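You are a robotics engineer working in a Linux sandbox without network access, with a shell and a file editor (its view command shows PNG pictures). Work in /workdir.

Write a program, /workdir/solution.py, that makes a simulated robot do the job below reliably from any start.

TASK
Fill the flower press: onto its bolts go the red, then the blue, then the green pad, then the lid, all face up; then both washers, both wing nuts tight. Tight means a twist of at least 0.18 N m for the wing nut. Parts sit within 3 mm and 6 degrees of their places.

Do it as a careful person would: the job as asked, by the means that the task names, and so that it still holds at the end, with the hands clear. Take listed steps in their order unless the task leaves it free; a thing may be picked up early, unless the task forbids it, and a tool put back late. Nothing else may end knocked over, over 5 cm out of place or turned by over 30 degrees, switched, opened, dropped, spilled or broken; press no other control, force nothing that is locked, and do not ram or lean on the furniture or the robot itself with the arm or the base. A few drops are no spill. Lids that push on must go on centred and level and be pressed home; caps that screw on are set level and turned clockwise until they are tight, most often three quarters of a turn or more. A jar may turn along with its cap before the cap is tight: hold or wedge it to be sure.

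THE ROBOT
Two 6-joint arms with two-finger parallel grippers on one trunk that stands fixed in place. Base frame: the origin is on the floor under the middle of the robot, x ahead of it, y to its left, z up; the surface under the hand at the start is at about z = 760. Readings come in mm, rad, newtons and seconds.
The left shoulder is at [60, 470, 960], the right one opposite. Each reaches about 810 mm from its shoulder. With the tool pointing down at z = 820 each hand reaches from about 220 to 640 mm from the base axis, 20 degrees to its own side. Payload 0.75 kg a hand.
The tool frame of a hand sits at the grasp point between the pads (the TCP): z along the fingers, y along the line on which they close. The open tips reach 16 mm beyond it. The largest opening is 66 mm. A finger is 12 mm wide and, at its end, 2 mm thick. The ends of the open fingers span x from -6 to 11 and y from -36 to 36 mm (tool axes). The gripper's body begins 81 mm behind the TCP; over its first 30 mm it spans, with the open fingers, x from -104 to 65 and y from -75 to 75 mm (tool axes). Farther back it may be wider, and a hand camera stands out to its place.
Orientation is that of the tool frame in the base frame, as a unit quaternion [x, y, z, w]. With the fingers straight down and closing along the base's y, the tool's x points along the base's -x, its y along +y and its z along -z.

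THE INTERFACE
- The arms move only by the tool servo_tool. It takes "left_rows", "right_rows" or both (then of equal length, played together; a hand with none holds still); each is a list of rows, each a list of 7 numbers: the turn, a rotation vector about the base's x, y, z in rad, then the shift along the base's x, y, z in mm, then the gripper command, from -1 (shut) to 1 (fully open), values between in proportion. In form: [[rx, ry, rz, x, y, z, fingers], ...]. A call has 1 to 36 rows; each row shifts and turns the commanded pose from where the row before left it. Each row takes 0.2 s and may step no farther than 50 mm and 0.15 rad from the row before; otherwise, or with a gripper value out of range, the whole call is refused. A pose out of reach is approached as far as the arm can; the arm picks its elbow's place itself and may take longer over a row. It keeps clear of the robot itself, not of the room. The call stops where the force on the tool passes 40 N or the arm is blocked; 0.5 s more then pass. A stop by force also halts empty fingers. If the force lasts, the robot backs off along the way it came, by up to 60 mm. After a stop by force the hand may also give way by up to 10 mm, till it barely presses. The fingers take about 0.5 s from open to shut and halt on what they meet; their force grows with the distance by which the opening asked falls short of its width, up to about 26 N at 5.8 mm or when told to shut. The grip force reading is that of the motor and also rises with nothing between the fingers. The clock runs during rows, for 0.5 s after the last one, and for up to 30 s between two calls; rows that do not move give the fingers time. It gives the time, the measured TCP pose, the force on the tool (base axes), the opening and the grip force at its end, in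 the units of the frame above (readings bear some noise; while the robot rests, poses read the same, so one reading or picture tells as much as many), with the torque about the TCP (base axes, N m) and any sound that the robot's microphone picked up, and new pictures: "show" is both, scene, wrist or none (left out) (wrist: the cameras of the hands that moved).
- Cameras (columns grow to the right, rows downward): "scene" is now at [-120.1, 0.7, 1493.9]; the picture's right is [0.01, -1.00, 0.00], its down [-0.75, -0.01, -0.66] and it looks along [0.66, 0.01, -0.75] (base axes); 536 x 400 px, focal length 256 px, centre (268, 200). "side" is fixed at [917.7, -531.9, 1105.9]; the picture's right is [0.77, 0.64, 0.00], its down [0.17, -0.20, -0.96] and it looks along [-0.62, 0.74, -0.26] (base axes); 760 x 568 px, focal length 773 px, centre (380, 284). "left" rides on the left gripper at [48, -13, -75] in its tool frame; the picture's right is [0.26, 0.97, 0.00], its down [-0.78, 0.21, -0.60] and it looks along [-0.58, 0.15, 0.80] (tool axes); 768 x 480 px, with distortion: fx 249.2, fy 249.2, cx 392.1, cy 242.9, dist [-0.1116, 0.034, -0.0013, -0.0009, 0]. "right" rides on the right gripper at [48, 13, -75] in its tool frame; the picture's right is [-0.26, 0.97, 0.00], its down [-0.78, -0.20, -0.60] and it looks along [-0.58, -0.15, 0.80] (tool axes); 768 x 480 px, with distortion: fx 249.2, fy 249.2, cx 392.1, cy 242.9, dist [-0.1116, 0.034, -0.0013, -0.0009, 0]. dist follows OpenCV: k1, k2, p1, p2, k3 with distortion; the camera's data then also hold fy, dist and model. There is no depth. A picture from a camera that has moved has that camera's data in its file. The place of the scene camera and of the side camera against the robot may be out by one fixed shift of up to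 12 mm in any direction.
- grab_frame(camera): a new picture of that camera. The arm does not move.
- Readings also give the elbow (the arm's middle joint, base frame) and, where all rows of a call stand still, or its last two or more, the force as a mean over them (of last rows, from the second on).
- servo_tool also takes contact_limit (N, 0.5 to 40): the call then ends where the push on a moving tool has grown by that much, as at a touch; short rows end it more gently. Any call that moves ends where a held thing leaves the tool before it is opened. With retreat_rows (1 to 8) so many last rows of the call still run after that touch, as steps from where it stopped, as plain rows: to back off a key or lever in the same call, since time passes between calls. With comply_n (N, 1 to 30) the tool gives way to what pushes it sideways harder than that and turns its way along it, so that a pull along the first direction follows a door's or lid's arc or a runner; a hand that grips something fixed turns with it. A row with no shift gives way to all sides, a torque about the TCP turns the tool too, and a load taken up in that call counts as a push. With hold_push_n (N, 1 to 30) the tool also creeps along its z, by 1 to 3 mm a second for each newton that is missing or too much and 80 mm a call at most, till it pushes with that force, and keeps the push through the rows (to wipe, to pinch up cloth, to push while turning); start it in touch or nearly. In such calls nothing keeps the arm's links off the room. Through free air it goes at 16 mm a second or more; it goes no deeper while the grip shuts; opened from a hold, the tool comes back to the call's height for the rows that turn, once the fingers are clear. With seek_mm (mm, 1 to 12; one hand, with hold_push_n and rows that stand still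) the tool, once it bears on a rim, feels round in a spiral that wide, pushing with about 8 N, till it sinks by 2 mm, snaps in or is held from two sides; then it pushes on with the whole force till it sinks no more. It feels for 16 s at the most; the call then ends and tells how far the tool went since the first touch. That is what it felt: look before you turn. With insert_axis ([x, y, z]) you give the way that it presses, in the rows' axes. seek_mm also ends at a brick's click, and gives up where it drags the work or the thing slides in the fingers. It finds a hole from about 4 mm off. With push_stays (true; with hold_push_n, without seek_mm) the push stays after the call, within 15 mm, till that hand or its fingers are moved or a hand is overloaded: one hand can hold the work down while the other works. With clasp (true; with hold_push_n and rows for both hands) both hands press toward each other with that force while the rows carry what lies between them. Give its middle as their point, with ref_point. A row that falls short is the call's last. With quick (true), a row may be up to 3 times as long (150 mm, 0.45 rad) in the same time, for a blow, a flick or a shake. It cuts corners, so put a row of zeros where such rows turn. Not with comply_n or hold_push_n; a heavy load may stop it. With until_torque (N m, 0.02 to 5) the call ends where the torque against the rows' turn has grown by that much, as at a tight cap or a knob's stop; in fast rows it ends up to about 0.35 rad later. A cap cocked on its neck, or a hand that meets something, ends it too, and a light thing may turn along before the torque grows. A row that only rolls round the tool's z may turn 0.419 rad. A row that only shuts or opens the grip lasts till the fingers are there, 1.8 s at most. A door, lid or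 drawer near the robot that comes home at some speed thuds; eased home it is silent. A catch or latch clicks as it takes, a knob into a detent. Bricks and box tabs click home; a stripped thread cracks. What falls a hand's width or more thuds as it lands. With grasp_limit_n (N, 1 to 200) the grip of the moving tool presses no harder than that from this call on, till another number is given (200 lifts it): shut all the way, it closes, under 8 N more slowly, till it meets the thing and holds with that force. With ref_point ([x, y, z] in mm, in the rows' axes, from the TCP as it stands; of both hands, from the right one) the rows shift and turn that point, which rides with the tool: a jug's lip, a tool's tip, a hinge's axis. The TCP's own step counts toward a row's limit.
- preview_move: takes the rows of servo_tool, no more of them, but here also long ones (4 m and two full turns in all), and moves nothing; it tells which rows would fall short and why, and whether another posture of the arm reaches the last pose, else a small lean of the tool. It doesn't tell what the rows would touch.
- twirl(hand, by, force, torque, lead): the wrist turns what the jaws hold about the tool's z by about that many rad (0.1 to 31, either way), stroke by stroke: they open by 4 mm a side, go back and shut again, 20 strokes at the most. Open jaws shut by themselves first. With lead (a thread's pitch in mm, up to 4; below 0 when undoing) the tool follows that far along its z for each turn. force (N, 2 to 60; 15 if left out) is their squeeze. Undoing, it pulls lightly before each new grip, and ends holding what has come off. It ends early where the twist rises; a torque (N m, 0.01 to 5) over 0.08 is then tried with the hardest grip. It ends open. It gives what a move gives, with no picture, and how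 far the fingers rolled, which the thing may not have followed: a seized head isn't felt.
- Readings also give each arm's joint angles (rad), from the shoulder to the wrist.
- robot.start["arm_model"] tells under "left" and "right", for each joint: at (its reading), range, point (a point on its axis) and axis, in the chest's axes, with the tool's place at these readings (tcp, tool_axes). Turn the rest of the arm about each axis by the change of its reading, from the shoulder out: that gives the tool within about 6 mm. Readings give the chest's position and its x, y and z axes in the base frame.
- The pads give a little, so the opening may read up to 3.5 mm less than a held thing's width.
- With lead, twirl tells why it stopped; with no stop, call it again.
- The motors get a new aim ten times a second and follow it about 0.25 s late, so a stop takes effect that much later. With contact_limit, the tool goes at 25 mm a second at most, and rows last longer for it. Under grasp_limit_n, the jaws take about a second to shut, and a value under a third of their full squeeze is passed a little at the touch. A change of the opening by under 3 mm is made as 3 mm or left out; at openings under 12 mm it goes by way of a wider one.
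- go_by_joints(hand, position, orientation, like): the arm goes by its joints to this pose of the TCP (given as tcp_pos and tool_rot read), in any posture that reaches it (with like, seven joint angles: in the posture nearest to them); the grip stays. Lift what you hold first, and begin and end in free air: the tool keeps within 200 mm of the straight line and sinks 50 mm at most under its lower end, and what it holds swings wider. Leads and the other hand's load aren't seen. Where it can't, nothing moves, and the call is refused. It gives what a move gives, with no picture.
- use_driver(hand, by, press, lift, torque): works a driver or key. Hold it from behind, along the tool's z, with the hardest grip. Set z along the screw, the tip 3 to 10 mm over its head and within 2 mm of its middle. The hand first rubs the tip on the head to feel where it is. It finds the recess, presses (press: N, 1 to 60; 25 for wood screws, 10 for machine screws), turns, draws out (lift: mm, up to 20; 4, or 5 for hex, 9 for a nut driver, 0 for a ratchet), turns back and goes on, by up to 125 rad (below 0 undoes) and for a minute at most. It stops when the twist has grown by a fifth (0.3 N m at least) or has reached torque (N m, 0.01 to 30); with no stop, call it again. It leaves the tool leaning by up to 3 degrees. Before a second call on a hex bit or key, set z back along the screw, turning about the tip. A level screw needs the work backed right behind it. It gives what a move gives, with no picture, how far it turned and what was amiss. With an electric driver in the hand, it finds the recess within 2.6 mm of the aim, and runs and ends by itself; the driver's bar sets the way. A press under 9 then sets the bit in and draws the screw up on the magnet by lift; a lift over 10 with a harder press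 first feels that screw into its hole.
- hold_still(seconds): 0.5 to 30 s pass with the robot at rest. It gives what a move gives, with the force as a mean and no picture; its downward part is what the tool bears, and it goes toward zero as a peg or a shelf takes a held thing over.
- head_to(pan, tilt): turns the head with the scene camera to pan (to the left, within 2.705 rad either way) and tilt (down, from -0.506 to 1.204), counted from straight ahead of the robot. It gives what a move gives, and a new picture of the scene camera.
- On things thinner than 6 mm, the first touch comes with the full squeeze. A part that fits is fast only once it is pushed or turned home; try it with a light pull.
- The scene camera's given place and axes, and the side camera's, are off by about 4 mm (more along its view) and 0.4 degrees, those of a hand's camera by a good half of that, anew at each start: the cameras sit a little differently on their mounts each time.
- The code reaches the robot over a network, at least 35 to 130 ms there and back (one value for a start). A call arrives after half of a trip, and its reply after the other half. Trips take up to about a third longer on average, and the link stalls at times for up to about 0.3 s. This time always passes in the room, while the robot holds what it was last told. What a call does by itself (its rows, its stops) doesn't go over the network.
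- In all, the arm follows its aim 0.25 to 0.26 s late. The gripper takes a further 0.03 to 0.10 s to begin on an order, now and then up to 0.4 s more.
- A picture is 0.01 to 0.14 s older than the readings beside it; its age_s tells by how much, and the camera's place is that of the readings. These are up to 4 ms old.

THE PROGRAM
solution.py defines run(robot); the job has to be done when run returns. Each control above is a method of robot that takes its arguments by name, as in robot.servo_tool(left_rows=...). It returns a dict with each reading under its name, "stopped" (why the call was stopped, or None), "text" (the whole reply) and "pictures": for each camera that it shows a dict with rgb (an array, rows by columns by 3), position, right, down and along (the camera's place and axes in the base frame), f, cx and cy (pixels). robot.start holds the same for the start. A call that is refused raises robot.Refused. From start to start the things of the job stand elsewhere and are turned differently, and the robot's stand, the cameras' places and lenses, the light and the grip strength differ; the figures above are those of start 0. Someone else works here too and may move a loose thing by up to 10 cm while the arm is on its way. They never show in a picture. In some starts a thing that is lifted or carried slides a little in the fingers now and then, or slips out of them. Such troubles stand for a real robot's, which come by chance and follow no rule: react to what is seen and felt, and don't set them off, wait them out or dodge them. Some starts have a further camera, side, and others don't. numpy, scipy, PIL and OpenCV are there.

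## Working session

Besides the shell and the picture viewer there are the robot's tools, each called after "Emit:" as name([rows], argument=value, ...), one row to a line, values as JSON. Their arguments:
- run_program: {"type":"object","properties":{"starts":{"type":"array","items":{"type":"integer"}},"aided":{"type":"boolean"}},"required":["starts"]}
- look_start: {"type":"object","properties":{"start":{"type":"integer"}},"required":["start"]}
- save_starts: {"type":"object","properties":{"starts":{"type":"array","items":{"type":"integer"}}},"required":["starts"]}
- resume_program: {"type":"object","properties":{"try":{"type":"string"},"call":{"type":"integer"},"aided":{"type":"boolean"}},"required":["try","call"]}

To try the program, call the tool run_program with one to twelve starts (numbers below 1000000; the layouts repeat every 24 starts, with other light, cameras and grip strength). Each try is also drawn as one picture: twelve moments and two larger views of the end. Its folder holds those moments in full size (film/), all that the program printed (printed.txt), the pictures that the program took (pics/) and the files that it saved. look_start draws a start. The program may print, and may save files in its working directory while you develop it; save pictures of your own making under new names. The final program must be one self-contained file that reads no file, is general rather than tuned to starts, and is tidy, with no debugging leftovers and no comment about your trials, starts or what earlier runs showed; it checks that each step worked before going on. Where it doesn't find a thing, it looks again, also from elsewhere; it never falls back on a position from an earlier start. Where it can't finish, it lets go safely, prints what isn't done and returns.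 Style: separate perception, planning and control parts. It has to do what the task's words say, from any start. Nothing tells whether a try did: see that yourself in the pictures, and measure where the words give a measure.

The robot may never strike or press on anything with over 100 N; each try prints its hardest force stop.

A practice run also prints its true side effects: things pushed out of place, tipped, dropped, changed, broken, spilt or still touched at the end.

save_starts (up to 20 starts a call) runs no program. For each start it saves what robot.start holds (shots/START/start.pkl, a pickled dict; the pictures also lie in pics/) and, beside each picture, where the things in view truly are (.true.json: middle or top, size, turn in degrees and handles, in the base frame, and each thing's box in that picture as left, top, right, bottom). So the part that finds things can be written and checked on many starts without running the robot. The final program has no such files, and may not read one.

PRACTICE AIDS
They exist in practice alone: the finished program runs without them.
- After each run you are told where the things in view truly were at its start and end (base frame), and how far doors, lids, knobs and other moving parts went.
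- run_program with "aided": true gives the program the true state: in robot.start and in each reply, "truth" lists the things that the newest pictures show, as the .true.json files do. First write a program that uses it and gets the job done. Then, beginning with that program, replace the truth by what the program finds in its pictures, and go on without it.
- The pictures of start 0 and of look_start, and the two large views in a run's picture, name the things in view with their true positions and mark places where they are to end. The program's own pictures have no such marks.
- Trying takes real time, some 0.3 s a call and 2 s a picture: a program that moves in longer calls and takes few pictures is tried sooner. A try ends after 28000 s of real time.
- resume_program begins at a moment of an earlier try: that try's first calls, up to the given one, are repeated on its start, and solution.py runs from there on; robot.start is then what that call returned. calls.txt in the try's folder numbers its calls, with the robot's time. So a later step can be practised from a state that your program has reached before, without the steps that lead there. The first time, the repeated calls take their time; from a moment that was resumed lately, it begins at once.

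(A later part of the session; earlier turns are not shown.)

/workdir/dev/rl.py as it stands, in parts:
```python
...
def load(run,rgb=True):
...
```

```bash
ps aux | grep -E "python" | head; cat /tmp/t9.py; cat /tmp/t9b.py; ls -la /tmp/*.pkl /tmp/bare*.png; cat /workdir/dev/core.py; cat /workdir/dev/rl.py; cat /workdir/dev/logwrap.py; cat /workdir/dev/mkexp.sh; cat /workdir/dev/exp_base.py; cat /workdir/dev/sh.py
```

```text
agent     3397  0.0  0.0   4320  2616 ?        S    15:19   0:00 grep -E python
exec(open('/workdir/dev/core.py').read())
TN={'poppy pad':'red pad','cornflower pad':'blue pad','blotter pad':'green pad','flower press lid':'lid','flower press base':'press'}
np.set_printoptions(precision=1)
out=[]
for run in RUNS[1:][int(sys.argv[1])::2]:
    t0=time.time(); R=Replay(run); sc=Scene(R.est.kinematics,R.cams); R.est=sc.estimator
    views=[]
    for h in SIDES:
        sc.estimator.absorb_fingers(h,R.L[0][2]['pictures'][h]['rgb'])
        for i in [i for i in R.idx if h in R.L[i][2]['pictures']][:11]: v=R.view(i); sc.study(v); views.append(v)
    t1=time.time(); sc.restudy(views); t2=time.time()
    tr={TN[t['name']]:t for v in views for t in v.truth if t['name'] in TN}; msg=''
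    for p in [sc.press]+sc.slabs:
        t=tr[p.name]
        if p.pose is None: msg+=p.name+' MISSING '; continue
        e=apply(p.pose,UP*t['size'][2]/2)-t['centre']; msg+='%s %s t%.0f/%d '%(p.name[0],e,tilt_of(p.pose)/DEG,t['tilt'])
    print(run[9:],'%.0f %.0f'%(t1-t0,t2-t1),' '.join(msg.split()),flush=True)
    for v in views: sc.estimator.begin(v); sc.note_table(v)
    for i in R.idx:
        v=R.view(i); T=[t for t in v.truth+R.L[0][2]['truth'] if t['name'] in('wing nut','thick washer')]
        for sh,n in ((Washer(),'thick washer'),(Nut(),'wing nut')):
            got=[]
            for k,b in enumerate(sc.blobs(v,sh)[:6]):
                f=sc.small_sightings(v,sh,b,12); t=min([t for t in T if t['name']==n],key=lambda t:flat_distance(t['centre'],b-e))
                true=flat_distance(t['centre'],b-e)<16; got+=[t['centre']]*int(true)
                s=f[0][0] if f else None
                ang=angle_between(s.pose[:3,2],turn(UP*t['yaw']*DEG)@turn(X_AXIS*t['tilt']*DEG)@UP)/DEG if s else -1
                out.append((run,i,n,true,k,np.linalg.norm(b-v.eye),s.support if s else 0,ang,tuple(b[:2])))
            for c in set(tuple(t['centre']) for t in v.truth if t['name']==n):
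                if list(c) not in got and v.sees(np.array(c)+e+circle(8)*15,sc.blockers()).all() and flat_distance(c,v.eye)<v.eye[2]-767: out.append((run,i,n,True,-1,np.linalg.norm(c-v.eye),0,-1,c))
    cv2.imwrite(f'/tmp/bare{run[9:-1]}.png',(sc.bare_table()*128+(sc.bare_votes>=0)*127).astype(np.uint8)[::-1,::-1])
pickle.dump(out,open(f'/tmp/o{sys.argv[1]}.pkl','wb'))
import pickle,numpy as np
o=pickle.load(open('/tmp/o0.pkl','rb'))+pickle.load(open('/tmp/o1.pkl','rb'))
for n in ('thick washer','wing nut'):
    for lo,hi in ((0,150),(150,210),(210,270),(270,500)):
        a=[x for x in o if x[2]==n and lo<=x[5]<hi]; t=[x for x in a if x[3]]; f=[x for x in a if not x[3]]; g=[x[6] for x in t if 0<=x[7]<12]
        print(n,lo,'true',len(t),'noblob',sum(x[4]<0 for x in t),'nofit',sum(x[4]>=0 and x[6]==0 for x in t),'wrong',sorted(round(x[6],2) for x in t if x[7]>=12),'ok',np.percentile(g,[0,10,50]).round(2) if g else '','false',len(f),sorted(round(x[6],2) for x in f if x[6])[-8:])
print([(x[0][9:],x[1],x[2][0],round(x[6],2),tuple(int(v) for v in x[8])) for x in o if not x[3] and x[6]>.38][:20])
-rw-r--r-- 1 agent agent  2963 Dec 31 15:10 /tmp/bare1.png
-rw-r--r-- 1 agent agent  3072 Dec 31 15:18 /tmp/bare12.png
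-rw-r--r-- 1 agent agent  2584 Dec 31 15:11 /tmp/bare2.png
-rw-r--r-- 1 agent agent  3114 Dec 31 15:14 /tmp/bare3.png
-rw-r--r-- 1 agent agent  2610 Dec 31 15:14 /tmp/bare5.png
-rw-r--r-- 1 agent agent  2590 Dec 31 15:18 /tmp/bare8.png
-rw-r--r-- 1 agent agent 10049 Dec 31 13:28 /tmp/cf.pkl
-rw-r--r-- 1 agent agent 33177 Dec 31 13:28 /tmp/cf2.pkl
import sys,time,glob,pickle; sys.path.insert(0,'/workdir/dev')
from rl import *
for _f in sorted(glob.glob('/workdir/src/*.py')): exec(compile(open(_f).read(),_f,'exec'))
np.set_printoptions(precision=2,suppress=True,linewidth=200)
cv2.setNumThreads(1)
class Fake:
    def __init__(s,d): s.start=d
class Replay:
    def __init__(s,run):
        s.L=load(run,False); s.moving=run.startswith('011'); st=s.L[0][2]
        for p in st['pictures'].values(): dec(p)
        s.arms={h:Arm(Fake(st),h,None) for h in SIDES}; s.cams={h:HandCamera(st,h) for h in SIDES}
        s.est=Estimator({h:a.kin for h,a in s.arms.items()},s.cams)
        s.idx=[i for i,(n,k,d) in enumerate(s.L) if i and set(d['pictures'])&set(SIDES)]
    def fix(s,a,i,k):
        if i==k or not s.moving: return
        p=s.L[i][2]['pictures'][a.side]; C=pose(p['position'],Rotation.from_matrix(np.array([p['right'],p['down'],p['along']]).T).as_matrix())
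        mv=step_between(a.kin.read_tool(a.q)@HandCamera(s.L[0][2],a.side).mount,C); w=1/np.array([.15]*3+[.001]*3)
        J=a.kin.jacobian(a.q,C[:3,3])*w[:,None]; a.q=a.q+.75*np.linalg.solve(J.T@J+np.eye(6)/.0015**2,J.T@(mv*w))
    def view(s,i):
        h=[h for h in SIDES if h in s.L[i][2]['pictures']][0]; k=i
        while h+'_tcp_pos' not in s.L[k][2]: k-=1
        a=s.arms[h]; a.read(s.L[k][2]); s.fix(a,i,k); v=View(dec(s.L[i][2]['pictures'][h])['rgb'],s.cams[h],h,a.q,a.opening); v.i=i; v.truth=s.L[i][2].get('truth'); s.est.begin(v); return v
def draw(v,items,at=None,w=None,out=320,text=None):
    if at is None: k=1;o=np.zeros(2);im=v.rgb.clip(0,255).astype(np.uint8)
    else:
        u=v.pixels(np.array([at]))[0]; n=int(max(249*w/np.linalg.norm(at-v.eye),20)); k=out/n; o=u-(n-1)/2
        im=cv2.resize(cv2.getRectSubPix(v.rgb.clip(0,255).astype(np.uint8),(n,n),tuple(np.clip(u,-100,900).tolist())),(out,out),interpolation=cv2.INTER_CUBIC)
    for sh,T,col in items:
        for u in v.expected_edges(sh,T).pixel: cv2.circle(im,tuple((((u-o+.5)*k-.5)*16).round().astype(int).tolist()),10,col,-1,cv2.LINE_AA,4)
    if text: cv2.putText(im,text,(3,16),0,.5,(255,0,0),1,cv2.LINE_AA)
    return im
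def calibrated(run):
    R=Replay(run); c,cov,R.poses=pickle.load(open('/workdir/dev/cal.pkl','rb'))[run]
    for h in SIDES: R.arms[h].kin.offsets,R.arms[h].kin.stand,R.cams[h].mount=c[h]
    R.est.cov=cov.copy(); return R
RUNS=['005_start0/']+[f'011_start{s}/' for s in (1,2,3,5,8,12,13,15,16,18,20,22)]
import pickle,cv2,numpy as np,glob
def load(run,rgb=True):
    p=glob.glob(f'/workdir/runs/{run}{"" if run.endswith("/") else "*/"}log.pkl')[0]
    out=[]
    with open(p,'rb') as f:
        while True:
            try: out.append(pickle.load(f))
            except Exception: break
    if rgb:
        for n,kw,d in out:
            for p in d['pictures'].values(): dec(p)
    return out
def dec(p):
    if 'rgb' not in p: p['rgb']=cv2.imdecode(p['png'],1)
    return p
def save(name,rgb): cv2.imwrite('/workdir/viz/'+name,np.ascontiguousarray(rgb[...,::-1]))
def tile(ims,n):
    h=max(i.shape[0] for i in ims);w=max(i.shape[1] for i in ims)
    o=np.zeros((h*((len(ims)+n-1)//n),w*n,3),np.uint8)
    for k,i in enumerate(ims): o[k//n*h:k//n*h+i.shape[0],k%n*w:k%n*w+i.shape[1]]=i
    return o

import pickle as _pk, cv2 as _cv
_AM={'left': {'at': [0.89274, 0.22689, 0.0, 1.3254, -0.0007, 1.59977, 0.89134], 'range': [[-3.05433, 3.05433], [-1.81514, 1.22173], [0.0, 0.0], [0.03491, 3.10669], [-3.05433, 3.05433], [-1.8326, 2.19911], [-3.05433, 3.05433]], 'point': [[60.0, 470.0, -48.0], [60.0, 470.0, 0.0], [60.0, 470.0, 0.0], [138.8, 372.2, 278.9], [264.2, 216.5, 282.6], [326.9, 138.7, 284.4], [326.3, 139.6, 179.7]], 'axis': [[0.0, 0.0, -1.0], [0.7788, 0.6273, 0.0], [0.0, 0.0, 0.0], [0.7788, 0.6273, 0.0], [-0.6272, 0.7786, -0.0184], [0.7787, 0.6273, 0.0007], [0.0061, -0.0087, 0.9999]], 'slides': [False, False, False, False, False, False, False], 'tcp': [325.8, 140.4, 84.7], 'tool_axes':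 [[-1.0, 0.0005, 0.0053], [0.0006, 1.0, 0.0087], [-0.0053, 0.0087, -0.9999]]}, 'right': {'at': [0.8971, 0.24819, 0.0, 1.32942, -0.00087, 1.57551, 0.89588], 'range': [[-3.05433, 3.05433], [-1.81514, 1.22173], [0.0, 0.0], [0.03491, 3.10669], [-3.05433, 3.05433], [-1.8326, 2.19911], [-3.05433, 3.05433]], 'point': [[60.0, -470.0, -48.1], [60.0, -470.0, 0.0], [60.0, -470.0, 0.0], [142.0, -367.3, 276.2], [266.7, -211.0, 274.8], [329.1, -132.8, 274.1], [328.4, -133.8, 169.4]], 'axis': [[0.0, 0.0, 1.0], [-0.7815, 0.6239, 0.0], [0.0, 0.0, 0.0], [-0.7815, 0.6239, 0.0], [0.6238, 0.7815, -0.0068], [-0.7815, 0.6239, -0.0008], [-0.0066, -0.0095, -0.9999]], 'slides': [False, False, False, False, False, False, False], 'tcp': [327.9, -134.8, 74.4], 'tool_axes': [[-1.0, -0.0004, 0.0058], [-0.0004, 1.0, -0.0095], [-0.0058, -0.0095, -0.9999]]}}
class _Log:
    def __init__(s, robot):
        if 'arm_model' not in robot.start: print('no arm model'); robot.start['arm_model']=_AM
        s._r=robot; s.Refused=robot.Refused; s.start=robot.start; s._f=open('log.pkl','wb'); s.n=0; s.truth=robot.start.get('truth')
        s._put('start',{},robot.start)
    def _put(s,name,kw,r):
        d=dict(r); d.pop('text',None)
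        if 'truth' in r: s.truth=r['truth']
        d['pictures']={c:{**{k:v for k,v in p.items() if k!='rgb'},'png':_cv.imencode('.png',p['rgb'],[_cv.IMWRITE_PNG_COMPRESSION,1])[1]} for c,p in r.get('pictures',{}).items()}
        _pk.dump((name,kw,d),s._f); s._f.flush(); s.n+=1
    def __getattr__(s,name):
        f=getattr(s._r,name)
        def g(**kw):
            r=f(**kw); s._put(name,kw,r); return r
        return g
#!/bin/bash
cd /workdir; cat src/00_head.py src/10_geometry.py src/15_kinematics.py src/50_control.py dev/logwrap.py dev/exp_base.py - > solution.py

def hand(az,tilt=0,roll=0):
    return turn(UP*az*DEG)@turn(-Y_AXIS*tilt*DEG)@np.diag([-1.,1,-1])@turn(UP*roll*DEG)
class X:
    def __init__(s,robot,sync=('left','right')):
        np.set_printoptions(precision=1,suppress=True,linewidth=200)
        s.r=_Log(robot); s.A={}
        for h in('left','right'): s.A[h]=Arm(s.r,h,s.rep)
        s.L,s.R=s.A['left'],s.A['right']
        s.L.kin.offsets=np.array([1.7,-0.7,3.9,1.3,28.5,-26.1])*1e-3; s.R.kin.offsets=np.array([-4.6,-6.8,4.4,31.3,16.1,22.1])*1e-3; s.L.kin.stand=np.array([6.6,.5,.3]); s.R.kin.stand=np.array([4.8,-3,-.7])
        for h in sync: s.A[h].reset_aim()
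    def rep(s,r):
        for a in s.A.values(): a.read(r)
        if r['stopped']: print('STOP',r['stopped'])
        for l in r['text'].split('\n'):
            if 'sound' in l or 'hear' in l: print(l)
    def line(s,a,T,speed=120,settle=True,pt=(0,0,10),**kw):
        T0=a.tool; st=step_between(T0,T); n=int(max(np.linalg.norm(st[:3])/8,np.linalg.norm(st[3:])/0.05))+1
        qs=[a.kin.solve(nudged(T0,st*f)) for f in np.linspace(0,1,n+1)[1:]]
        assert qs[-1] is not None,('unreachable',T)
        a.glide([q for q in qs if q is not None],speed,**kw)
        if settle:
            m0=a.miss(T,pt); n0=s.r.n; ok=a.settle(T,pt,(.4,.4,.8,.012,.012,.005)); ok or print('  move',T[:3,3],'first',m0*[1,1,1,1e3,1e3,1e3],'after',s.r.n-n0,a.miss(T,pt)*[1,1,1,1e3,1e3,1e3])
    def jmove(s,a,T):
        q=a.kin.solve(T); assert q is not None,('unreachable',T); a.glide(np.linspace(a.q,q,12)[1:])
    def snap(s,cam,*names):
        s.r.grab_frame(camera=cam); print('snap',s.r.n-1,cam,[(t['name'][-8:],t['centre'],t['yaw'],t['tilt']) for t in s.r.truth if any(n in t['name'] for n in names)])
    def tr(s,name,near=(0,0,0)):
        t=s.true(name,near); return t['centre'],t['yaw'],t['tilt']
    def true(s,name,near=(0,0,0)):
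        return min([t for t in s.r.truth if name in t['name']],key=lambda t:np.linalg.norm(np.array(t['centre'])-near))
import sys; sys.path.insert(0,'/workdir/dev')
from rl import *
L=load(sys.argv[1],False); ims=[]
for a in sys.argv[2:]:
    i,*c=a.split(','); im=dec(list(L[int(i)][2]['pictures'].values())[-1])['rgb']
    if c:
        x,y,w=map(int,c); h=w*480//768; im=cv2.resize(cv2.getRectSubPix(im,(w,h),(x+.5,y+.5)),(768,480),interpolation=cv2.INTER_CUBIC)
    im=im[:480].copy(); cv2.putText(im,i,(5,25),0,0.9,(255,255,0),2); ims.append(im)
save('a.png',tile(ims,2))
```

```bash
cd /workdir; grep -n "def look_pose" solution.py; sed -n "$(grep -n 'def look_pose' solution.py | cut -d: -f1),\$p" solution.py; cat /tmp/lay.py; python3 /tmp/lay.py | head -60
```

```text
377:def look_pose(a,p,dist,yaw,lean0=0,laz=None,gaze=(-.14,0,1)):
def look_pose(a,p,dist,yaw,lean0=0,laz=None,gaze=(-.14,0,1)):
    cam=np.array([47.7,-12.65 if a.side=='left' else 12.65,-75]); p=np.array(p,float)
    out=unit((p-a.kin.shoulder)*[1,1,0])
    for lean in range(0,55,3):
        R=turn(np.cross(out,UP)*lean*DEG)@hand(yaw if laz is None else laz,lean0,0 if laz is None else laz-yaw)
        T=pose(p-R@(unit(gaze)*dist+cam),R)
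        if a.kin.solve(T) is not None and a.kin.solve(shifted(T,out*15)) is not None: return T
def run(robot):
    x=X(robot); rng=np.random.default_rng(int(robot.start['left_tcp_pos'][0]*10))
    for a in x.A.values(): a.kin.offsets*=0; a.kin.stand*=0
    park={'left':pose((250,430,1000),hand(-10)),'right':pose((250,-430,1000),hand(10))}
    x.jmove(x.R,park['right'])
    things={}
    def look(a,*k,**kw):
        T=look_pose(a,*k,**kw)
        if T is None: return
        low=T[2,3]<865
        if low: x.jmove(a,shifted(T,UP*(865-T[2,3])))
        x.jmove(a,T); x.r.grab_frame(camera=a.side)
        if low: x.jmove(a,shifted(T,UP*(865-T[2,3])))
        for t in x.r.truth:
            if 'centre' in t: things[t['name'],tuple(t['centre'])]=t
    for a,s,pts in ((x.L,1,[(330,190),(330,0),(470,30),(470,220),(620,230),(620,40)]),(x.R,-1,[(330,-230),(330,-30),(470,-80),(470,-260),(600,-280),(600,-120)])):
        for p in pts: look(a,(*p,760),240,0)
        red=[t for t in things.values() if 'poppy' in t['name']][0]['centre']; blue=[t for t in things.values() if 'cornfl' in t['name']][0]['centre']; base=[t for t in things.values() if 'base' in t['name']][0]['centre']
        c=blue if s>0 else red
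        look(a,c,190,-120*s); look(a,c,190,50*s); look(a,c,200,-30*s,25,-120*s); look(a,c,200,20*s,25,50*s); look(a,base,200,-20*s,30)
        for t in list(things.values()):
            if t['name'] in('wing nut','thick washer') and t['centre'][1]*s>0:
                yaw=rng.uniform(-90,30)*s
                look(a,t['centre'],190,yaw)
                if t['name']=='wing nut': look(a,t['centre'],175,yaw+rng.choice([-70,70]))
                if np.hypot(t['centre'][0]-base[0],t['centre'][1]-base[1])>150: look(a,t['centre'],130,rng.uniform(-120,60)*s,gaze=(-.4,.1*s,1))
        x.jmove(a,park[a.side])
    x.r.grab_frame(camera='scene')
import json,pickle,glob,os,sys
for s in map(int,sys.argv[1:]):
    seen=[]
    for f in glob.glob(f'shots/{s}/pics/*.true.json'):
        for x in json.load(open(f))['things']:
            x.pop('box',None)
            if x not in seen: seen.append(x)
    print(s, os.path.exists(f'shots/{s}/pics/000_side.png'))
    short={'flower press base':'base','poppy pad':'R','cornflower pad':'B','blotter pad':'G','flower press lid':'LID','thick washer':'w','wing nut':'nut','drying board':'board'}
    out=[]
    for x in seen:
        if 'size' in x and x['name'] in short:
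            out.append(f"{short[x['name']]}{[int(v) for v in x['centre']]} y{int(x['yaw'])} t{x['tilt']}".replace(', ',','))
        else: out.append(str(x))
    print('   ',' | '.join(out))
```

View /workdir/start0/pics/000_side.png

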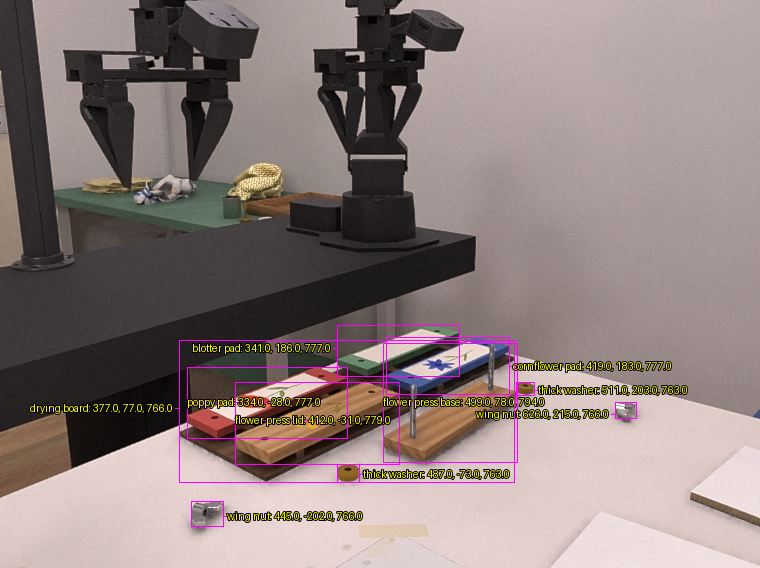

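```bash
cd /workdir; python3 /tmp/lay.py $(seq 0 23) 2>&1 | sed -E "s/\{[^}]*\}( \| )?//g" | cut -c1-420; ls runs/009_start0 runs/010_start0
```

```text
0 True
    base[499,78,794] y-88 t0 | R[334,-28,777] y-92 t0 | B[419,183,777] y-92 t0 | G[341,186,777] y-92 t0 | LID[412,-31,779] y-92 t0 | w[511,203,763] y162 t0 | w[487,-73,763] y23 t0 | nut[626,215,766] y102 t90 | nut[445,-202,766] y110 t90 | board[377,77,766] y-92 t0
1 True
    base[460,101,794] y-90 t0 | R[293,-7,777] y-93 t0 | B[383,202,777] y-93 t0 | G[305,207,777] y-93 t0 | LID[370,-90,777] y-81 t7 | w[479,252,763] y-89 t0 | w[453,-56,763] y-116 t0 | nut[488,269,766] y159 t90 | nut[465,-110,766] y-2 t90 | board[338,98,766] y-93 t0
2 True
    base[492,62,794] y-90 t0 | R[338,-45,777] y-90 t0 | B[416,169,777] y-90 t0 | G[338,169,777] y-90 t0 | LID[496,-210,766] y-84 t0 | w[521,202,763] y-75 t0 | w[426,-203,763] y66 t0 | nut[666,52,766] y-43 t90 | nut[516,-56,766] y-30 t90 | board[377,62,766] y-90 t0
3 True
    base[442,112,794] y-90 t0 | R[285,7,777] y-91 t0 | B[368,219,777] y-91 t0 | G[290,221,777] y-91 t0 | LID[440,-62,776] y-180 t4 | w[432,-25,763] y-101 t0 | nut[520,60,766] y85 t90 | nut[444,-130,766] y-64 t90 | board[327,113,766] y-91 t0
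4 True
    base[471,91,794] y-79 t0 | R[286,-11,777] y-88 t0 | B[358,205,777] y-88 t0 | G[280,203,777] y-88 t0 | LID[364,-9,779] y-88 t0 | w[445,247,763] y-139 t0 | w[452,-32,763] y-74 t0 | nut[559,172,766] y-142 t90 | nut[462,-87,766] y-73 t90 | board[322,97,766] y-88 t0 | 
5 True
    base[522,56,794] y-85 t0 | R[329,-37,777] y-91 t0 | B[412,175,777] y-91 t0 | G[334,177,777] y-91 t0 | LID[407,-39,779] y-91 t0 | w[523,195,763] y-70 t0 | w[403,-183,763] y-102 t0 | nut[595,251,766] y141 t90 | nut[497,-137,769] y-14 t0 | board[371,69,766] y-91 t0
6 True
    base[469,64,794] y-109 t0 | R[283,-51,777] y-89 t0 | B[358,164,777] y-89 t0 | G[280,163,777] y-89 t0 | LID[361,-50,779] y-89 t0 | w[431,190,763] y176 t0 | w[429,-99,763] y-88 t0 | nut[475,232,766] y-108 t90 | nut[424,-236,766] y32 t90 | board[320,56,766] y-89 t0
7 True
    base[518,42,794] y-75 t0 | R[338,-45,777] y-90 t0 | B[416,169,777] y-90 t0 | G[338,169,777] y-90 t0 | LID[416,-45,779] y-90 t0 | w[488,189,763] y77 t0 | w[516,-155,763] y-161 t0 | nut[624,199,766] y67 t90 | nut[408,-205,766] y172 t90 | board[377,62,766] y-90 t0
8 True
    base[497,56,794] y-92 t0 | R[335,-53,777] y-91 t0 | B[417,160,777] y-91 t0 | G[339,161,777] y-91 t0 | LID[418,-188,773] y94 t4 | w[493,198,763] y33 t0 | w[489,-68,763] y-79 t0 | nut[598,65,766] y-53 t90 | nut[521,-161,769] y-14 t0 | board[376,54,766] y-91 t0
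9 True
    base[456,81,794] y88 t0 | R[281,1,777] y-91 t0 | B[363,214,777] y-91 t0 | G[285,215,777] y-91 t0 | LID[359,0,779] y-91 t0 | w[459,249,763] y152 t0 | w[425,-47,763] y-117 t0 | nut[519,107,766] y105 t90 | nut[444,-117,766] y26 t90 | board[322,107,766] y-91 t0 | 
10 True
    base[511,24,794] y-90 t0 | R[341,-34,777] y-88 t0 | B[410,183,777] y-88 t0 | G[332,180,777] y-88 t0 | LID[419,-31,779] y-88 t0 | w[524,159,763] y-84 t0 | w[338,-169,763] y-156 t0 | nut[589,252,766] y108 t90 | nut[484,-170,766] y26 t90 | board[375,75,766] y-88 t0
11 True
    base[491,126,794] y-88 t0 | R[338,5,777] y-90 t0 | B[416,219,777] y-90 t0 | G[338,219,777] y-90 t0 | LID[416,5,779] y-90 t0 | w[502,257,763] y-91 t0 | w[430,-197,763] y-153 t0 | nut[593,194,766] y82 t90 | nut[497,-67,766] y-140 t90 | board[377,112,766] y-90 t0
12 True
    base[439,100,794] y-92 t0 | R[284,-4,777] y-89 t0 | B[358,212,777] y-89 t0 | G[280,210,777] y-89 t0 | LID[452,-35,774] y177 t10 | w[466,219,763] y-97 t0 | w[461,-167,763] y112 t0 | nut[525,200,766] y-44 t90 | nut[308,-144,766] y-13 t90 | board[321,104,766] y-89 t0
13 True
    base[500,61,794] y-95 t0 | R[332,-35,777] y-92 t0 | B[418,176,777] y-92 t0 | G[340,179,777] y-92 t0 | LID[410,-38,779] y-92 t0 | w[482,-67,763] y120 t0 | w[492,-136,763] y-100 t0 | nut[635,189,766] y-13 t90 | nut[486,-174,766] y8 t90 | board[375,71,766] y-92 t0
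14 True
    base[471,103,794] y-77 t0 | R[281,6,777] y-90 t0 | B[361,220,777] y-90 t0 | G[283,220,777] y-90 t0 | LID[359,6,779] y-90 t0 | w[444,250,763] y-156 t0 | w[339,-178,763] y-81 t0 | nut[535,285,766] y-154 t90 | nut[476,-52,766] y-168 t90 | board[321,113,766] y-90 t0 | 
15 True
    base[519,52,794] y-96 t0 | R[338,-45,777] y-90 t0 | B[416,169,777] y-90 t0 | G[338,169,777] y-90 t0 | LID[487,-199,766] y-3 t0 | w[510,191,763] y158 t0 | w[385,-183,763] y-133 t0 | nut[662,231,766] y-170 t90 | nut[504,-140,766] y6 t90 | board[377,62,766] y-90 t0
16 True
    base[465,74,794] y-86 t0 | R[280,-14,777] y-91 t0 | B[363,198,777] y-91 t0 | G[285,200,777] y-91 t0 | LID[345,-84,778] y91 t7 | w[449,213,763] y32 t0 | w[469,-173,763] y-88 t0 | nut[475,279,766] y97 t90 | nut[428,-80,766] y110 t90 | board[321,92,766] y-91 t0
17 True
    base[490,60,794] y-93 t0 | R[338,-45,777] y-90 t0 | B[416,169,777] y-90 t0 | G[338,169,777] y-90 t0 | LID[416,-45,779] y-90 t0 | w[508,208,763] y74 t0 | w[507,-132,763] y-173 t0 | nut[577,234,766] y21 t90 | nut[484,-203,766] y-23 t90 | board[377,62,766] y-90 t0
18 True
    base[448,72,794] y-78 t0 | R[282,-65,777] y-89 t0 | B[357,150,777] y-89 t0 | G[279,149,777] y-89 t0 | LID[360,-64,779] y-89 t0 | w[445,199,763] y-75 t0 | w[401,-200,763] y13 t0 | nut[591,12,766] y155 t90 | nut[446,-96,766] y-15 t90 | board[319,42,766] y-89 t0
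19 True
    base[452,117,794] y-81 t0 | R[289,-25,777] y-90 t0 | B[366,189,777] y-90 t0 | G[288,189,777] y-90 t0 | LID[367,-25,779] y-90 t0 | w[435,255,763] y-80 t0 | w[427,-76,763] y-99 t0 | nut[501,280,766] y-139 t90 | nut[352,-168,766] y-31 t90 | board[328,82,766] y-90 t0 | 
20 True
    base[442,112,794] y-90 t0 | R[280,-31,777] y-92 t0 | B[364,181,777] y-92 t0 | G[286,183,777] y-92 t0 | LID[386,-134,775] y89 t6 | w[431,241,763] y8 t0 | w[443,-154,763] y-137 t0 | nut[544,128,766] y124 t90 | nut[452,-77,766] y53 t90 | board[322,75,766] y-92 t0
21 True
    base[445,69,794] y-99 t0 | R[278,6,777] y-91 t0 | B[359,219,777] y-91 t0 | G[281,220,777] y-91 t0 | LID[356,5,779] y-91 t0 | w[469,213,763] y-102 t0 | w[460,-55,763] y130 t0 | nut[649,198,766] y-23 t90 | nut[457,-127,766] y-129 t90 | board[318,112,766] y-91 t0 | 
22 True
    base[463,115,794] y-91 t0 | R[288,5,777] y-90 t0 | B[366,219,777] y-90 t0 | G[288,219,777] y-90 t0 | LID[407,-183,766] y159 t0 | w[468,246,763] y-94 t0 | w[424,-3,763] y-82 t0 | nut[579,265,766] y13 t90 | nut[462,-60,766] y-89 t90 | board[327,112,766] y-90 t0
23 True
    base[465,70,794] y-82 t0 | R[292,-66,777] y-91 t0 | B[372,148,777] y-91 t0 | G[294,148,777] y-91 t0 | LID[370,-66,779] y-91 t0 | w[454,192,763] y-103 t0 | w[473,-116,763] y-172 t0 | nut[590,296,766] y-79 t90 | nut[470,-200,766] y-178 t90 | board[332,41,766] y-91 t0 | 
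runs/009_start0:
calls.txt
film
film.png
log.pkl
pics
printed.txt
solution.py

runs/010_start0:
calls.txt
film
film.png
log.pkl
pics
printed.txt
solution.py
```

```bash
cd /workdir; for r in 009 010; do sed -n "$(grep -n 'def true(s' runs/${r}_start0/solution.py | cut -d: -f1),\$p" runs/${r}_start0/solution.py | tail -n +3; echo ------; done; cat runs/010_start0/printed.txt | cut -c1-260 | tail -50; tail -3 runs/010_start0/calls.txt | cut -c1-200
```

```text
def run(robot):
    x=X(robot); L=x.L
    x.jmove(x.R,pose((300,-300,1000),hand(30)))
    B=level_pose(498.62,78.16,760,-87.88*DEG); z=773
    for name,P,h,offs in (('poppy',level_pose(334.15,-28.17,773,-91.85*DEG),9,[(0,1.2)]),('cornfl',level_pose(419.12,183.21,773,-91.88*DEG),9,[(0,2.0),(0,0)]),('blotter',level_pose(341.1,185.76,773,-91.87*DEG),9,[(0,3),(2,0),(0,0)]),('lid',level_pose(412.16,-30.73,773,-91.87*DEG),12,[(0,0)])):
        R=hand(0,12); G=pose(np.array([0,0,2.5])-16*R[:,2],R)
        x.jmove(L,shifted(P@G,UP*90)); x.line(L,shifted(P@G,UP*15)); x.snap('left',name)
        x.line(L,P@G,40); L.set_fingers(0,8); print(name,L.opening,x.tr(name))
        x.line(L,shifted(P@G,UP*75),settle=False); x.snap('left',name)
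        x.line(L,B@pose((0,40,80))@G);x.snap('left',name)
        for o in offs:
            x.line(L,B@pose((*o,74))@G,60); x.snap('left',name,'base')
            for zz in (70,66,62,58):
                T=B@pose((*o,zz))@G
                L.glide([L.correction(T,(0,0,10),(.4,.4,.8,.012,.012,.005))],20,learn=False); print(o,zz,L.miss(T)*[1,1,1,1e3,1e3,1e3],x.tr(name),x.tr('base'))
            x.snap('left',name,'base')
            if x.true(name)['tilt']<2 and x.true(name)['foot_top_z'][0]<823: break
            x.line(L,B@pose((*o,80))@G,60)
        x.line(L,B@pose((0,0,z-760+1))@G,30,settle=False,learn=False); print(x.tr(name))
        L.set_fingers(66); x.line(L,B@pose((0,0,100))@G,settle=False); x.snap('left',name,'base'); z+=h
        t=x.true('base')
        if np.linalg.norm(np.array(t['centre'][:2])-B[:2,3])>0.9: B=level_pose(*t['centre'][:2],760,t['yaw']*DEG)
    x.snap('side')
------
def tipat(p,R): return pose(np.array(p,float)-16*R[:,2],R)
def run(robot):
    x=X(robot,('left',)); L=x.L
    B=level_pose(498.62,78.16,760,-87.88*DEG); bolt=apply(B,(-74,0,69))
    R=hand(-60)
    W=tipat((511.2,203.16,761.5),R)
    L.set_fingers(40); x.jmove(L,shifted(W,UP*90)); x.snap('left','washer','base'); x.line(L,shifted(W,UP*15)); x.snap('left')
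    x.line(L,W,40); L.set_fingers(0,8); print('washer',L.opening,x.tr('washer',bolt))
    x.line(L,shifted(W,UP*85),settle=False); x.snap('left')
    for o in ((2.5,0),(0,2.5),(1.7,0),(0,1.7),(1,0),(0,1),(0,0)):
        T=tipat(bolt+R@[*o,0]+UP*1.5,R)
        x.line(L,shifted(T,UP*5),60); x.snap('left')
        for zz in (2,-1,-4,-7):
            T2=shifted(T,UP*zz)
            L.glide([L.correction(T2,(0,0,10),(.4,.4,.8,.012,.012,.005))],20,learn=False); print(o,zz,L.miss(T2)*[1,1,1,1e3,1e3,1e3],L.force,x.tr('washer',bolt))
        x.snap('left','base')
        if o!=(0,0): x.line(L,shifted(L.tool,UP*14),30,settle=False,learn=False)
    x.line(L,shifted(T,UP*-15),30,settle=False,learn=False); L.set_fingers(50); x.line(L,shifted(T,UP*30),settle=False); x.snap('left','washer')
    # relocate the nut
    c=np.array([626,215,766.5])+3*turn(UP*12*DEG)@X_AXIS
    R=hand(12,20); G=pose(c-12.5*R[:,2],R)
    x.jmove(L,shifted(G,UP*85)); x.line(L,G@pose((0,0,-20))); x.snap('left','nut'); x.line(L,G,40); L.set_fingers(0,8); print('nut',L.opening,x.tr('nut',c)); x.snap('left')
    x.line(L,shifted(G,UP*40),settle=False); x.snap('left','nut')
    c=np.array([570,230,766.8]); R=hand(-90,20); R=turn(UP*78*DEG)@G[:3,:3]; G=pose(c-12.5*R[:,2],R)
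    x.jmove(L,shifted(G,UP*40)); x.line(L,shifted(G,UP*6)); x.line(L,G,20,settle=False,learn=False); L.set_fingers(55,8);  x.line(L,shifted(G,UP*50),settle=False); x.snap('left','nut')
    t=x.true('nut',c); print(t); az=t['yaw']-90
    c=np.array([*t['centre'][:2],766.5])+3*turn(UP*az*DEG)@X_AXIS
    R=hand(az+180,42); G=pose(c-14*R[:,2],R)
    x.jmove(L,shifted(G,UP*50)); x.line(L,G@pose((0,0,-25))); x.snap('left','nut'); x.line(L,G,40); x.snap('side'); L.set_fingers(0,8); print('nut',L.opening,x.tr('nut',c)); x.snap('left')
    x.line(L,shifted(G,UP*60),settle=False); x.snap('left','nut')
    R=hand(az+180,35,180); c[2]=760+13.5; G=pose(c-14*R[:,2],R)
    x.jmove(L,shifted(G,UP*60)); x.snap('left','nut'); x.line(L,shifted(G,UP*6)); x.line(L,G,20,settle=False,learn=False); x.snap('side','nut'); L.set_fingers(55,8);  x.line(L,shifted(G,UP*50),settle=False); x.snap('left','nut')
    x.jmove(L,tipat(c+UP*40,hand(-30))); x.snap('left','nut')
------
  move [495.  153.6 851.5] first [-0.6 -0.1 -1.   2.   3.6  1.4] after 6 [-1.1  0.2 -0.   2.6  3.5  1.1]
snap 46 left []
(1.7, 0) 2 [ 0.3 -0.   0.1 -0.7 -6.7  1. ] [-2.8  0.8 -0.9] ([494.0, 155.0, 833.0], 161.0, 57)
(1.7, 0) -1 [-0.9  0.7 -1.1  1.1 -3.2  0.4] [ 2.1 -1.4 -0.4] ([495.0, 154.0, 831.0], 161.0, 57)
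(1.7, 0) -4 [  0.   -0.1  -0.5  -6.7 -11.2   1.6] [-2.2  1.1 -1.4] ([494.0, 155.0, 828.0], 161.0, 57)
(1.7, 0) -7 [-1.   0.6 -3.8 -3.1 -7.3  0.7] [-0.5  0.1  2.2] ([495.0, 155.0, 828.0], 161.0, 57)
snap 51 left [('ess base', [500.0, 75.0, 794.0], -88.0, 0)]
snap 54 left []
(0, 1.7) 2 [-0.1 -0.2 -0.1 -3.4 -1.6  1.7] [-1.8  1.  -1.2] ([496.0, 155.0, 833.0], 161.0, 57)
(0, 1.7) -1 [ 0.7  0.1  1.  -5.1 -8.7  1.4] [-3.   1.9 -1.5] ([496.0, 154.0, 829.0], 161.0, 57)
(0, 1.7) -4 [-0.2  0.5 -1.6 -3.9 -4.9  1.7] [-0.1 -0.6 -0.8] ([497.0, 154.0, 829.0], 161.0, 57)
(0, 1.7) -7 [-0.5  1.5 -4.   0.9 -1.6  2.9] [ 0.3 -0.4  6.7] ([497.0, 153.0, 829.0], 161.0, 57)
snap 59 left [('ess base', [500.0, 75.0, 794.0], -88.0, 0)]
snap 63 left []
(1, 0) 2 [ 0.1 -0.5  0.5 -6.6 -5.8  2.4] [-1.9  1.6 -1.3] ([494.0, 155.0, 833.0], 161.0, 57)
(1, 0) -1 [-0.2  0.7 -0.8 -2.2 -4.5 -0.2] [ 0.6 -0.6  0.4] ([494.0, 154.0, 831.0], 161.0, 57)
(1, 0) -4 [-0.1 -0.6 -0.6 -9.9 -7.4  1.6] [-3.5  1.4 -0.6] ([494.0, 155.0, 828.0], 161.0, 56)
(1, 0) -7 [-0.4  0.1 -3.1 -4.5 -3.9  0.5] [-1.7  2.1  2.5] ([495.0, 154.0, 828.0], 160.0, 57)
snap 68 left [('ess base', [500.0, 75.0, 794.0], -88.0, 0)]
snap 71 left []
(0, 1) 2 [ 0.6 -0.5  2.6 -7.6 -8.9  1.7] [ 2.1 -1.8 -0.7] ([495.0, 155.0, 831.0], 160.0, 57)
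(0, 1) -1 [-0.4  0.3 -0.4 -3.7 -3.7  1. ] [ 4.8 -2.4  0. ] ([496.0, 154.0, 831.0], 160.0, 57)
(0, 1) -4 [ 0.4 -0.3 -1.8 -4.5 -6.2  0.4] [ 0.1 -0.3 -1.1] ([495.0, 154.0, 829.0], 160.0, 57)
(0, 1) -7 [ 0.1 -0.2 -2.9 -5.  -5.8  0.5] [-2.   1.2  2.1] ([496.0, 154.0, 828.0], 160.0, 57)
snap 76 left [('ess base', [500.0, 75.0, 794.0], -89.0, 0)]
snap 81 left []
(0, 0) 2 [ 0.2  0.1  0.8  2.  -3.5  0.1] [-0.9  1.  -1.4] ([495.0, 153.0, 833.0], 161.0, 57)
(0, 0) -1 [ 0.6  0.2  0.1  1.4 -6.6 -0.2] [-0.1  1.  -0.6] ([494.0, 153.0, 830.0], 161.0, 57)
(0, 0) -4 [ 0.1 -0.6 -0.5 -2.1 -2.5  2. ] [ 1.3 -0.2 -0.1] ([495.0, 154.0, 828.0], 160.0, 57)
(0, 0) -7 [-0.3 -0.6 -2.6  1.7 -1.2 -0.3] [ 1.  -0.8  0.2] ([495.0, 154.0, 827.0], 161.0, 60)
snap 86 left [('ess base', [500.0, 75.0, 794.0], -89.0, 0)]
snap 90 left [('k washer', [495.0, 154.0, 822.0], -150.0, 90), ('k washer', [487.0, -73.0, 763.0], 23.0, 0)]
snap 93 left [('wing nut', [626.0, 215.0, 766.0], 102.0, 90), ('wing nut', [445.0, -202.0, 766.0], 110.0, 90)]
nut 32.8 ([626.0, 215.0, 766.0], 102.0, 90)
snap 97 left []
snap 99 left [('wing nut', [626.0, 214.0, 809.0], 102.0, 90), ('wing nut', [445.0, -202.0, 766.0], 110.0, 90)]
snap 106 left [('wing nut', [569.0, 227.0, 766.0], 178.0, 90), ('wing nut', [445.0, -202.0, 766.0], 110.0, 90)]
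{'name': 'wing nut', 'centre': [569.0, 227.0, 766.0], 'size': [34.0, 13.0, 18.0], 'yaw': 178.0, 'tilt': 90, 'foot_top_z': [755.0, 777.0]}
snap 112 left [('wing nut', [569.0, 227.0, 766.0], 178.0, 90), ('wing nut', [445.0, -202.0, 766.0], 110.0, 90)]
  move [569.4 239.4 776.9] first [-0.4 -1.9 -1.6  1.4  2.7 -1.4] after 6 [ -0.6   0.9  -1.4 -13.3   4.7   2.1]
snap 120 side []
STOP stopped in row 5 (left hand): the held thing left the tool; the commanded pose is now the measured one
nut 20.3 ([565.0, 228.0, 766.0], -167.0, 90)
snap 122 left []
snap 124 left [('wing nut', [560.0, 225.0, 819.0], -154.0, 90), ('wing nut', [445.0, -202.0, 766.0], 110.0, 90)]
snap 126 left [('wing nut', [577.0, 226.0, 827.0], -10.0, 31), ('wing nut', [445.0, -202.0, 766.0], 110.0, 90)]
  move [569.4 238.  791. ] first [ 0.6 -0.8  1.5 -0.9 -0.5 -4.8] after 3 [-0.2 -0.   1.2  3.9  9.1 -0.5]
snap 132 side [('wing nut', [578.0, 228.0, 771.0], -8.0, 33), ('wing nut', [445.0, -202.0, 766.0], 110.0, 90)]
snap 135 left [('wing nut', [573.0, 231.0, 769.0], -10.0, 0), ('wing nut', [445.0, -202.0, 766.0], 110.0, 90)]
snap 137 left [('wing nut', [573.0, 231.0, 769.0], -10.0, 0), ('wing nut', [445.0, -202.0, 766.0], 110.0, 90)]
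295 467.7 s grab_frame
296 473.5 s servo_tool
297 473.7 s grab_frame
```

```bash
cat /tmp/bash_jobs.1000/de01c6fa3e7a/stdout | tail -20; cat /tmp/bash_jobs.1000/de01c6fa3e7a/rc; cd /workdir; python3 - <<'E'
import sys; sys.path.insert(0,'dev')
from rl import *
L=load('010_start0/',False)
for t in L[0][2]['truth']: print(t)
for i in range(len(L)-1,0,-1):
    if 'truth' in L[i][2]:
        for t in L[i][2]['truth']: print(t)
        break
E
```

```text
1/ 22 4 p [-3.4 -0.5 0.5] t0/0 r [-3.5 -1.2 1.2] t0/0 b [-4. -0.4 0.8] t0/0 g [-3.9 -1.2 0.5] t0/0 l [-3. -1.2 0.4] t7/7
2/ 42 4 p [2.5 4.2 0.5] t0/0 r [-1.5 3.4 5.7] t0/0 b [-3. 4.4 6.1] t0/0 g [-3.2 3.7 6.1] t0/0 l [1.2 4.9 4.8] t1/0
5/ 32 3 p [-0.3 1.5 0.2] t0/0 r [-0.5 1.2 0.5] t0/0 b [-1. 1.8 0.7] t0/0 g [-1. 1.3 0.6] t0/0 l [-0.4 1.6 -0. ] t0/0
3/ 43 4 p [-7. 12.6 0.4] t0/0 r [-3.5 7.9 0.5] t0/0 b [-10.3 10.6 0.5] t0/0 g [-10.4 8. 0.6] t0/0 l [-0.8 12.9 1.9] t4/4
12/ 20 3 p [6.4 0.6 0.4] t0/0 r [6.5 1. 0.7] t0/0 b [6.3 0.8 0.6] t0/0 g [6.2 1.3 0.4] t0/0 l [ 7. 0.5 -0.2] t10/10
8/ 44 3 p [ 4.8 -0.9 0.3] t0/0 r [ 4.1 -0.4 0.5] t0/0 b [ 4.6 -0.6 0.6] t0/0 g [ 4.5 -0.1 0.5] t0/0 l [ 4.2 -1.7 0.3] t4/4
13/ 24 4 p [2.4 4.1 0.2] t0/0 r [2. 2.6 0.6] t0/0 b [0.8 3.4 0.6] t0/0 g [0.8 2.7 0.6] t0/0 l [ 1.9 3.1 -0. ] t0/0
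15/ 52 6 p [ 3.8 -4.8 0.3] t0/0 r [ 2.9 -5.4 0.6] t0/0 b [ 3. -4.9 0.6] t0/0 g [ 2.8 -4.9 0.5] t0/0 l [ 1.4 5.5 -7.5] t5/0
16/ 21 5 p [6.4 2.5 0.5] t0/0 r [1.8 2.2 6.9] t0/0 b [0.7 2.6 7.2] t0/0 g [0.9 2.2 7.2] t0/0 l [1.7 2.6 5.1] t7/7
18/ 28 3 p [ 4.4 -5. 0.5] t0/0 r [ 2.4 -3.4 0.3] t0/0 b [ 4.7 -3.9 0.7] t0/0 g [ 4.7 -3.3 0.5] t0/0 l [ 2.4 -4.2 -0. ] t0/0
20/ 43 4 p [1.5 4.9 0.2] t0/0 r [2.8 3.5 0.5] t0/0 b [1. 4.2 0.7] t0/0 g [0.9 3.8 0.7] t0/0 l [ 3.9 4.4 -1. ] t6/6
{'name': 'flower press base', 'centre': [499.0, 78.0, 794.0], 'size': [180.0, 50.0, 69.0], 'yaw': -88.0, 'tilt': 0, 'foot_top_z': [760.0, 829.0]}
{'name': 'poppy pad', 'centre': [500.0, 77.0, 778.0], 'size': [180.0, 50.0, 9.0], 'yaw': -88.0, 'tilt': 0, 'foot_top_z': [774.0, 783.0]}
{'name': 'cornflower pad', 'centre': [500.0, 77.0, 787.0], 'size': [180.0, 50.0, 9.0], 'yaw': -88.0, 'tilt': 0, 'foot_top_z': [783.0, 792.0]}
{'name': 'blotter pad', 'centre': [499.0, 78.0, 796.0], 'size': [180.0, 50.0, 9.0], 'yaw': -88.0, 'tilt': 0, 'foot_top_z': [792.0, 801.0]}
{'name': 'flower press lid', 'centre': [499.0, 78.0, 807.0], 'size': [180.0, 50.0, 12.0], 'yaw': -88.0, 'tilt': 0, 'foot_top_z': [801.0, 813.0]}
{'name': 'thick washer', 'centre': [511.0, 203.0, 763.0], 'size': [20.0, 20.0, 7.0], 'yaw': 162.0, 'tilt': 0, 'foot_top_z': [760.0, 767.0]}
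{'name': 'thick washer', 'centre': [487.0, -73.0, 763.0], 'size': [20.0, 20.0, 7.0], 'yaw': 23.0, 'tilt': 0, 'foot_top_z': [760.0, 767.0]}
{'name': 'wing nut', 'centre': [626.0, 215.0, 766.0], 'size': [34.0, 13.0, 18.0], 'yaw': 102.0, 'tilt': 90, 'foot_top_z': [760.0, 773.0]}
{'name': 'wing nut', 'centre': [445.0, -202.0, 766.0], 'size': [34.0, 13.0, 18.0], 'yaw': 110.0, 'tilt': 90, 'foot_top_z': [760.0, 773.0]}
{'name': 'drying board', 'centre': [377.0, 77.0, 766.0], 'size': [410.0, 136.0, 13.0], 'yaw': -92.0, 'tilt': 0, 'foot_top_z': [760.0, 773.0]}
{'name': 'sketch block', 'centre': [825.0, 140.0, 764.0], 'size': [120.0, 160.0, 8.0], 'yaw': -95.0, 'tilt': 0, 'foot_top_z': [760.0, 768.0]}
{'name': 'large paper block', 'centre': [805.0, -65.0, 765.0], 'size': [148.0, 210.0, 11.0], 'yaw': -87.0, 'tilt': 0, 'foot_top_z': [760.0, 771.0]}
{'name': 'round brush', 'centre': [614.0, -525.0, 775.0], 'size': [182.0, 12.0, 12.0], 'yaw': 90.0, 'tilt': 1, 'foot_top_z': [767.0, 782.0]}
{'name': 'flower press base', 'centre': [501.0, 75.0, 794.0], 'size': [180.0, 50.0, 69.0], 'yaw': -89.0, 'tilt': 0, 'foot_top_z': [760.0, 829.0]}
{'name': 'poppy pad', 'centre': [502.0, 74.0, 778.0], 'size': [180.0, 50.0, 9.0], 'yaw': -88.0, 'tilt': 0, 'foot_top_z': [774.0, 783.0]}
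{'name': 'cornflower pad', 'centre': [502.0, 74.0, 787.0], 'size': [180.0, 50.0, 9.0], 'yaw': -89.0, 'tilt': 0, 'foot_top_z': [783.0, 792.0]}
{'name': 'blotter pad', 'centre': [501.0, 75.0, 796.0], 'size': [180.0, 50.0, 9.0], 'yaw': -89.0, 'tilt': 0, 'foot_top_z': [792.0, 801.0]}
{'name': 'flower press lid', 'centre': [501.0, 74.0, 807.0], 'size': [180.0, 50.0, 12.0], 'yaw': -89.0, 'tilt': 0, 'foot_top_z': [801.0, 813.0]}
{'name': 'thick washer', 'centre': [495.0, 154.0, 822.0], 'size': [20.0, 20.0, 7.0], 'yaw': -150.0, 'tilt': 90, 'foot_top_z': [809.0, 835.0]}
{'name': 'thick washer', 'centre': [487.0, -73.0, 763.0], 'size': [20.0, 20.0, 7.0], 'yaw': 23.0, 'tilt': 0, 'foot_top_z': [760.0, 767.0]}
{'name': 'wing nut', 'centre': [573.0, 231.0, 769.0], 'size': [34.0, 13.0, 18.0], 'yaw': -10.0, 'tilt': 0, 'foot_top_z': [760.0, 778.0]}
{'name': 'wing nut', 'centre': [445.0, -202.0, 766.0], 'size': [34.0, 13.0, 18.0], 'yaw': 110.0, 'tilt': 90, 'foot_top_z': [760.0, 773.0]}
{'name': 'drying board', 'centre': [377.0, 77.0, 766.0], 'size': [410.0, 136.0, 13.0], 'yaw': -92.0, 'tilt': 0, 'foot_top_z': [760.0, 773.0]}
{'name': 'sketch block', 'centre': [825.0, 140.0, 764.0], 'size': [120.0, 160.0, 8.0], 'yaw': -95.0, 'tilt': 0, 'foot_top_z': [760.0, 768.0]}
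{'name': 'large paper block', 'centre': [805.0, -65.0, 765.0], 'size': [148.0, 210.0, 11.0], 'yaw': -87.0, 'tilt': 0, 'foot_top_z': [760.0, 771.0]}
{'name': 'round brush', 'centre': [614.0, -525.0, 775.0], 'size': [182.0, 12.0, 12.0], 'yaw': 90.0, 'tilt': 1, 'foot_top_z': [767.0, 782.0]}cat: /tmp/bash_jobs.1000/de01c6fa3e7a/rc: No such file or directory
```

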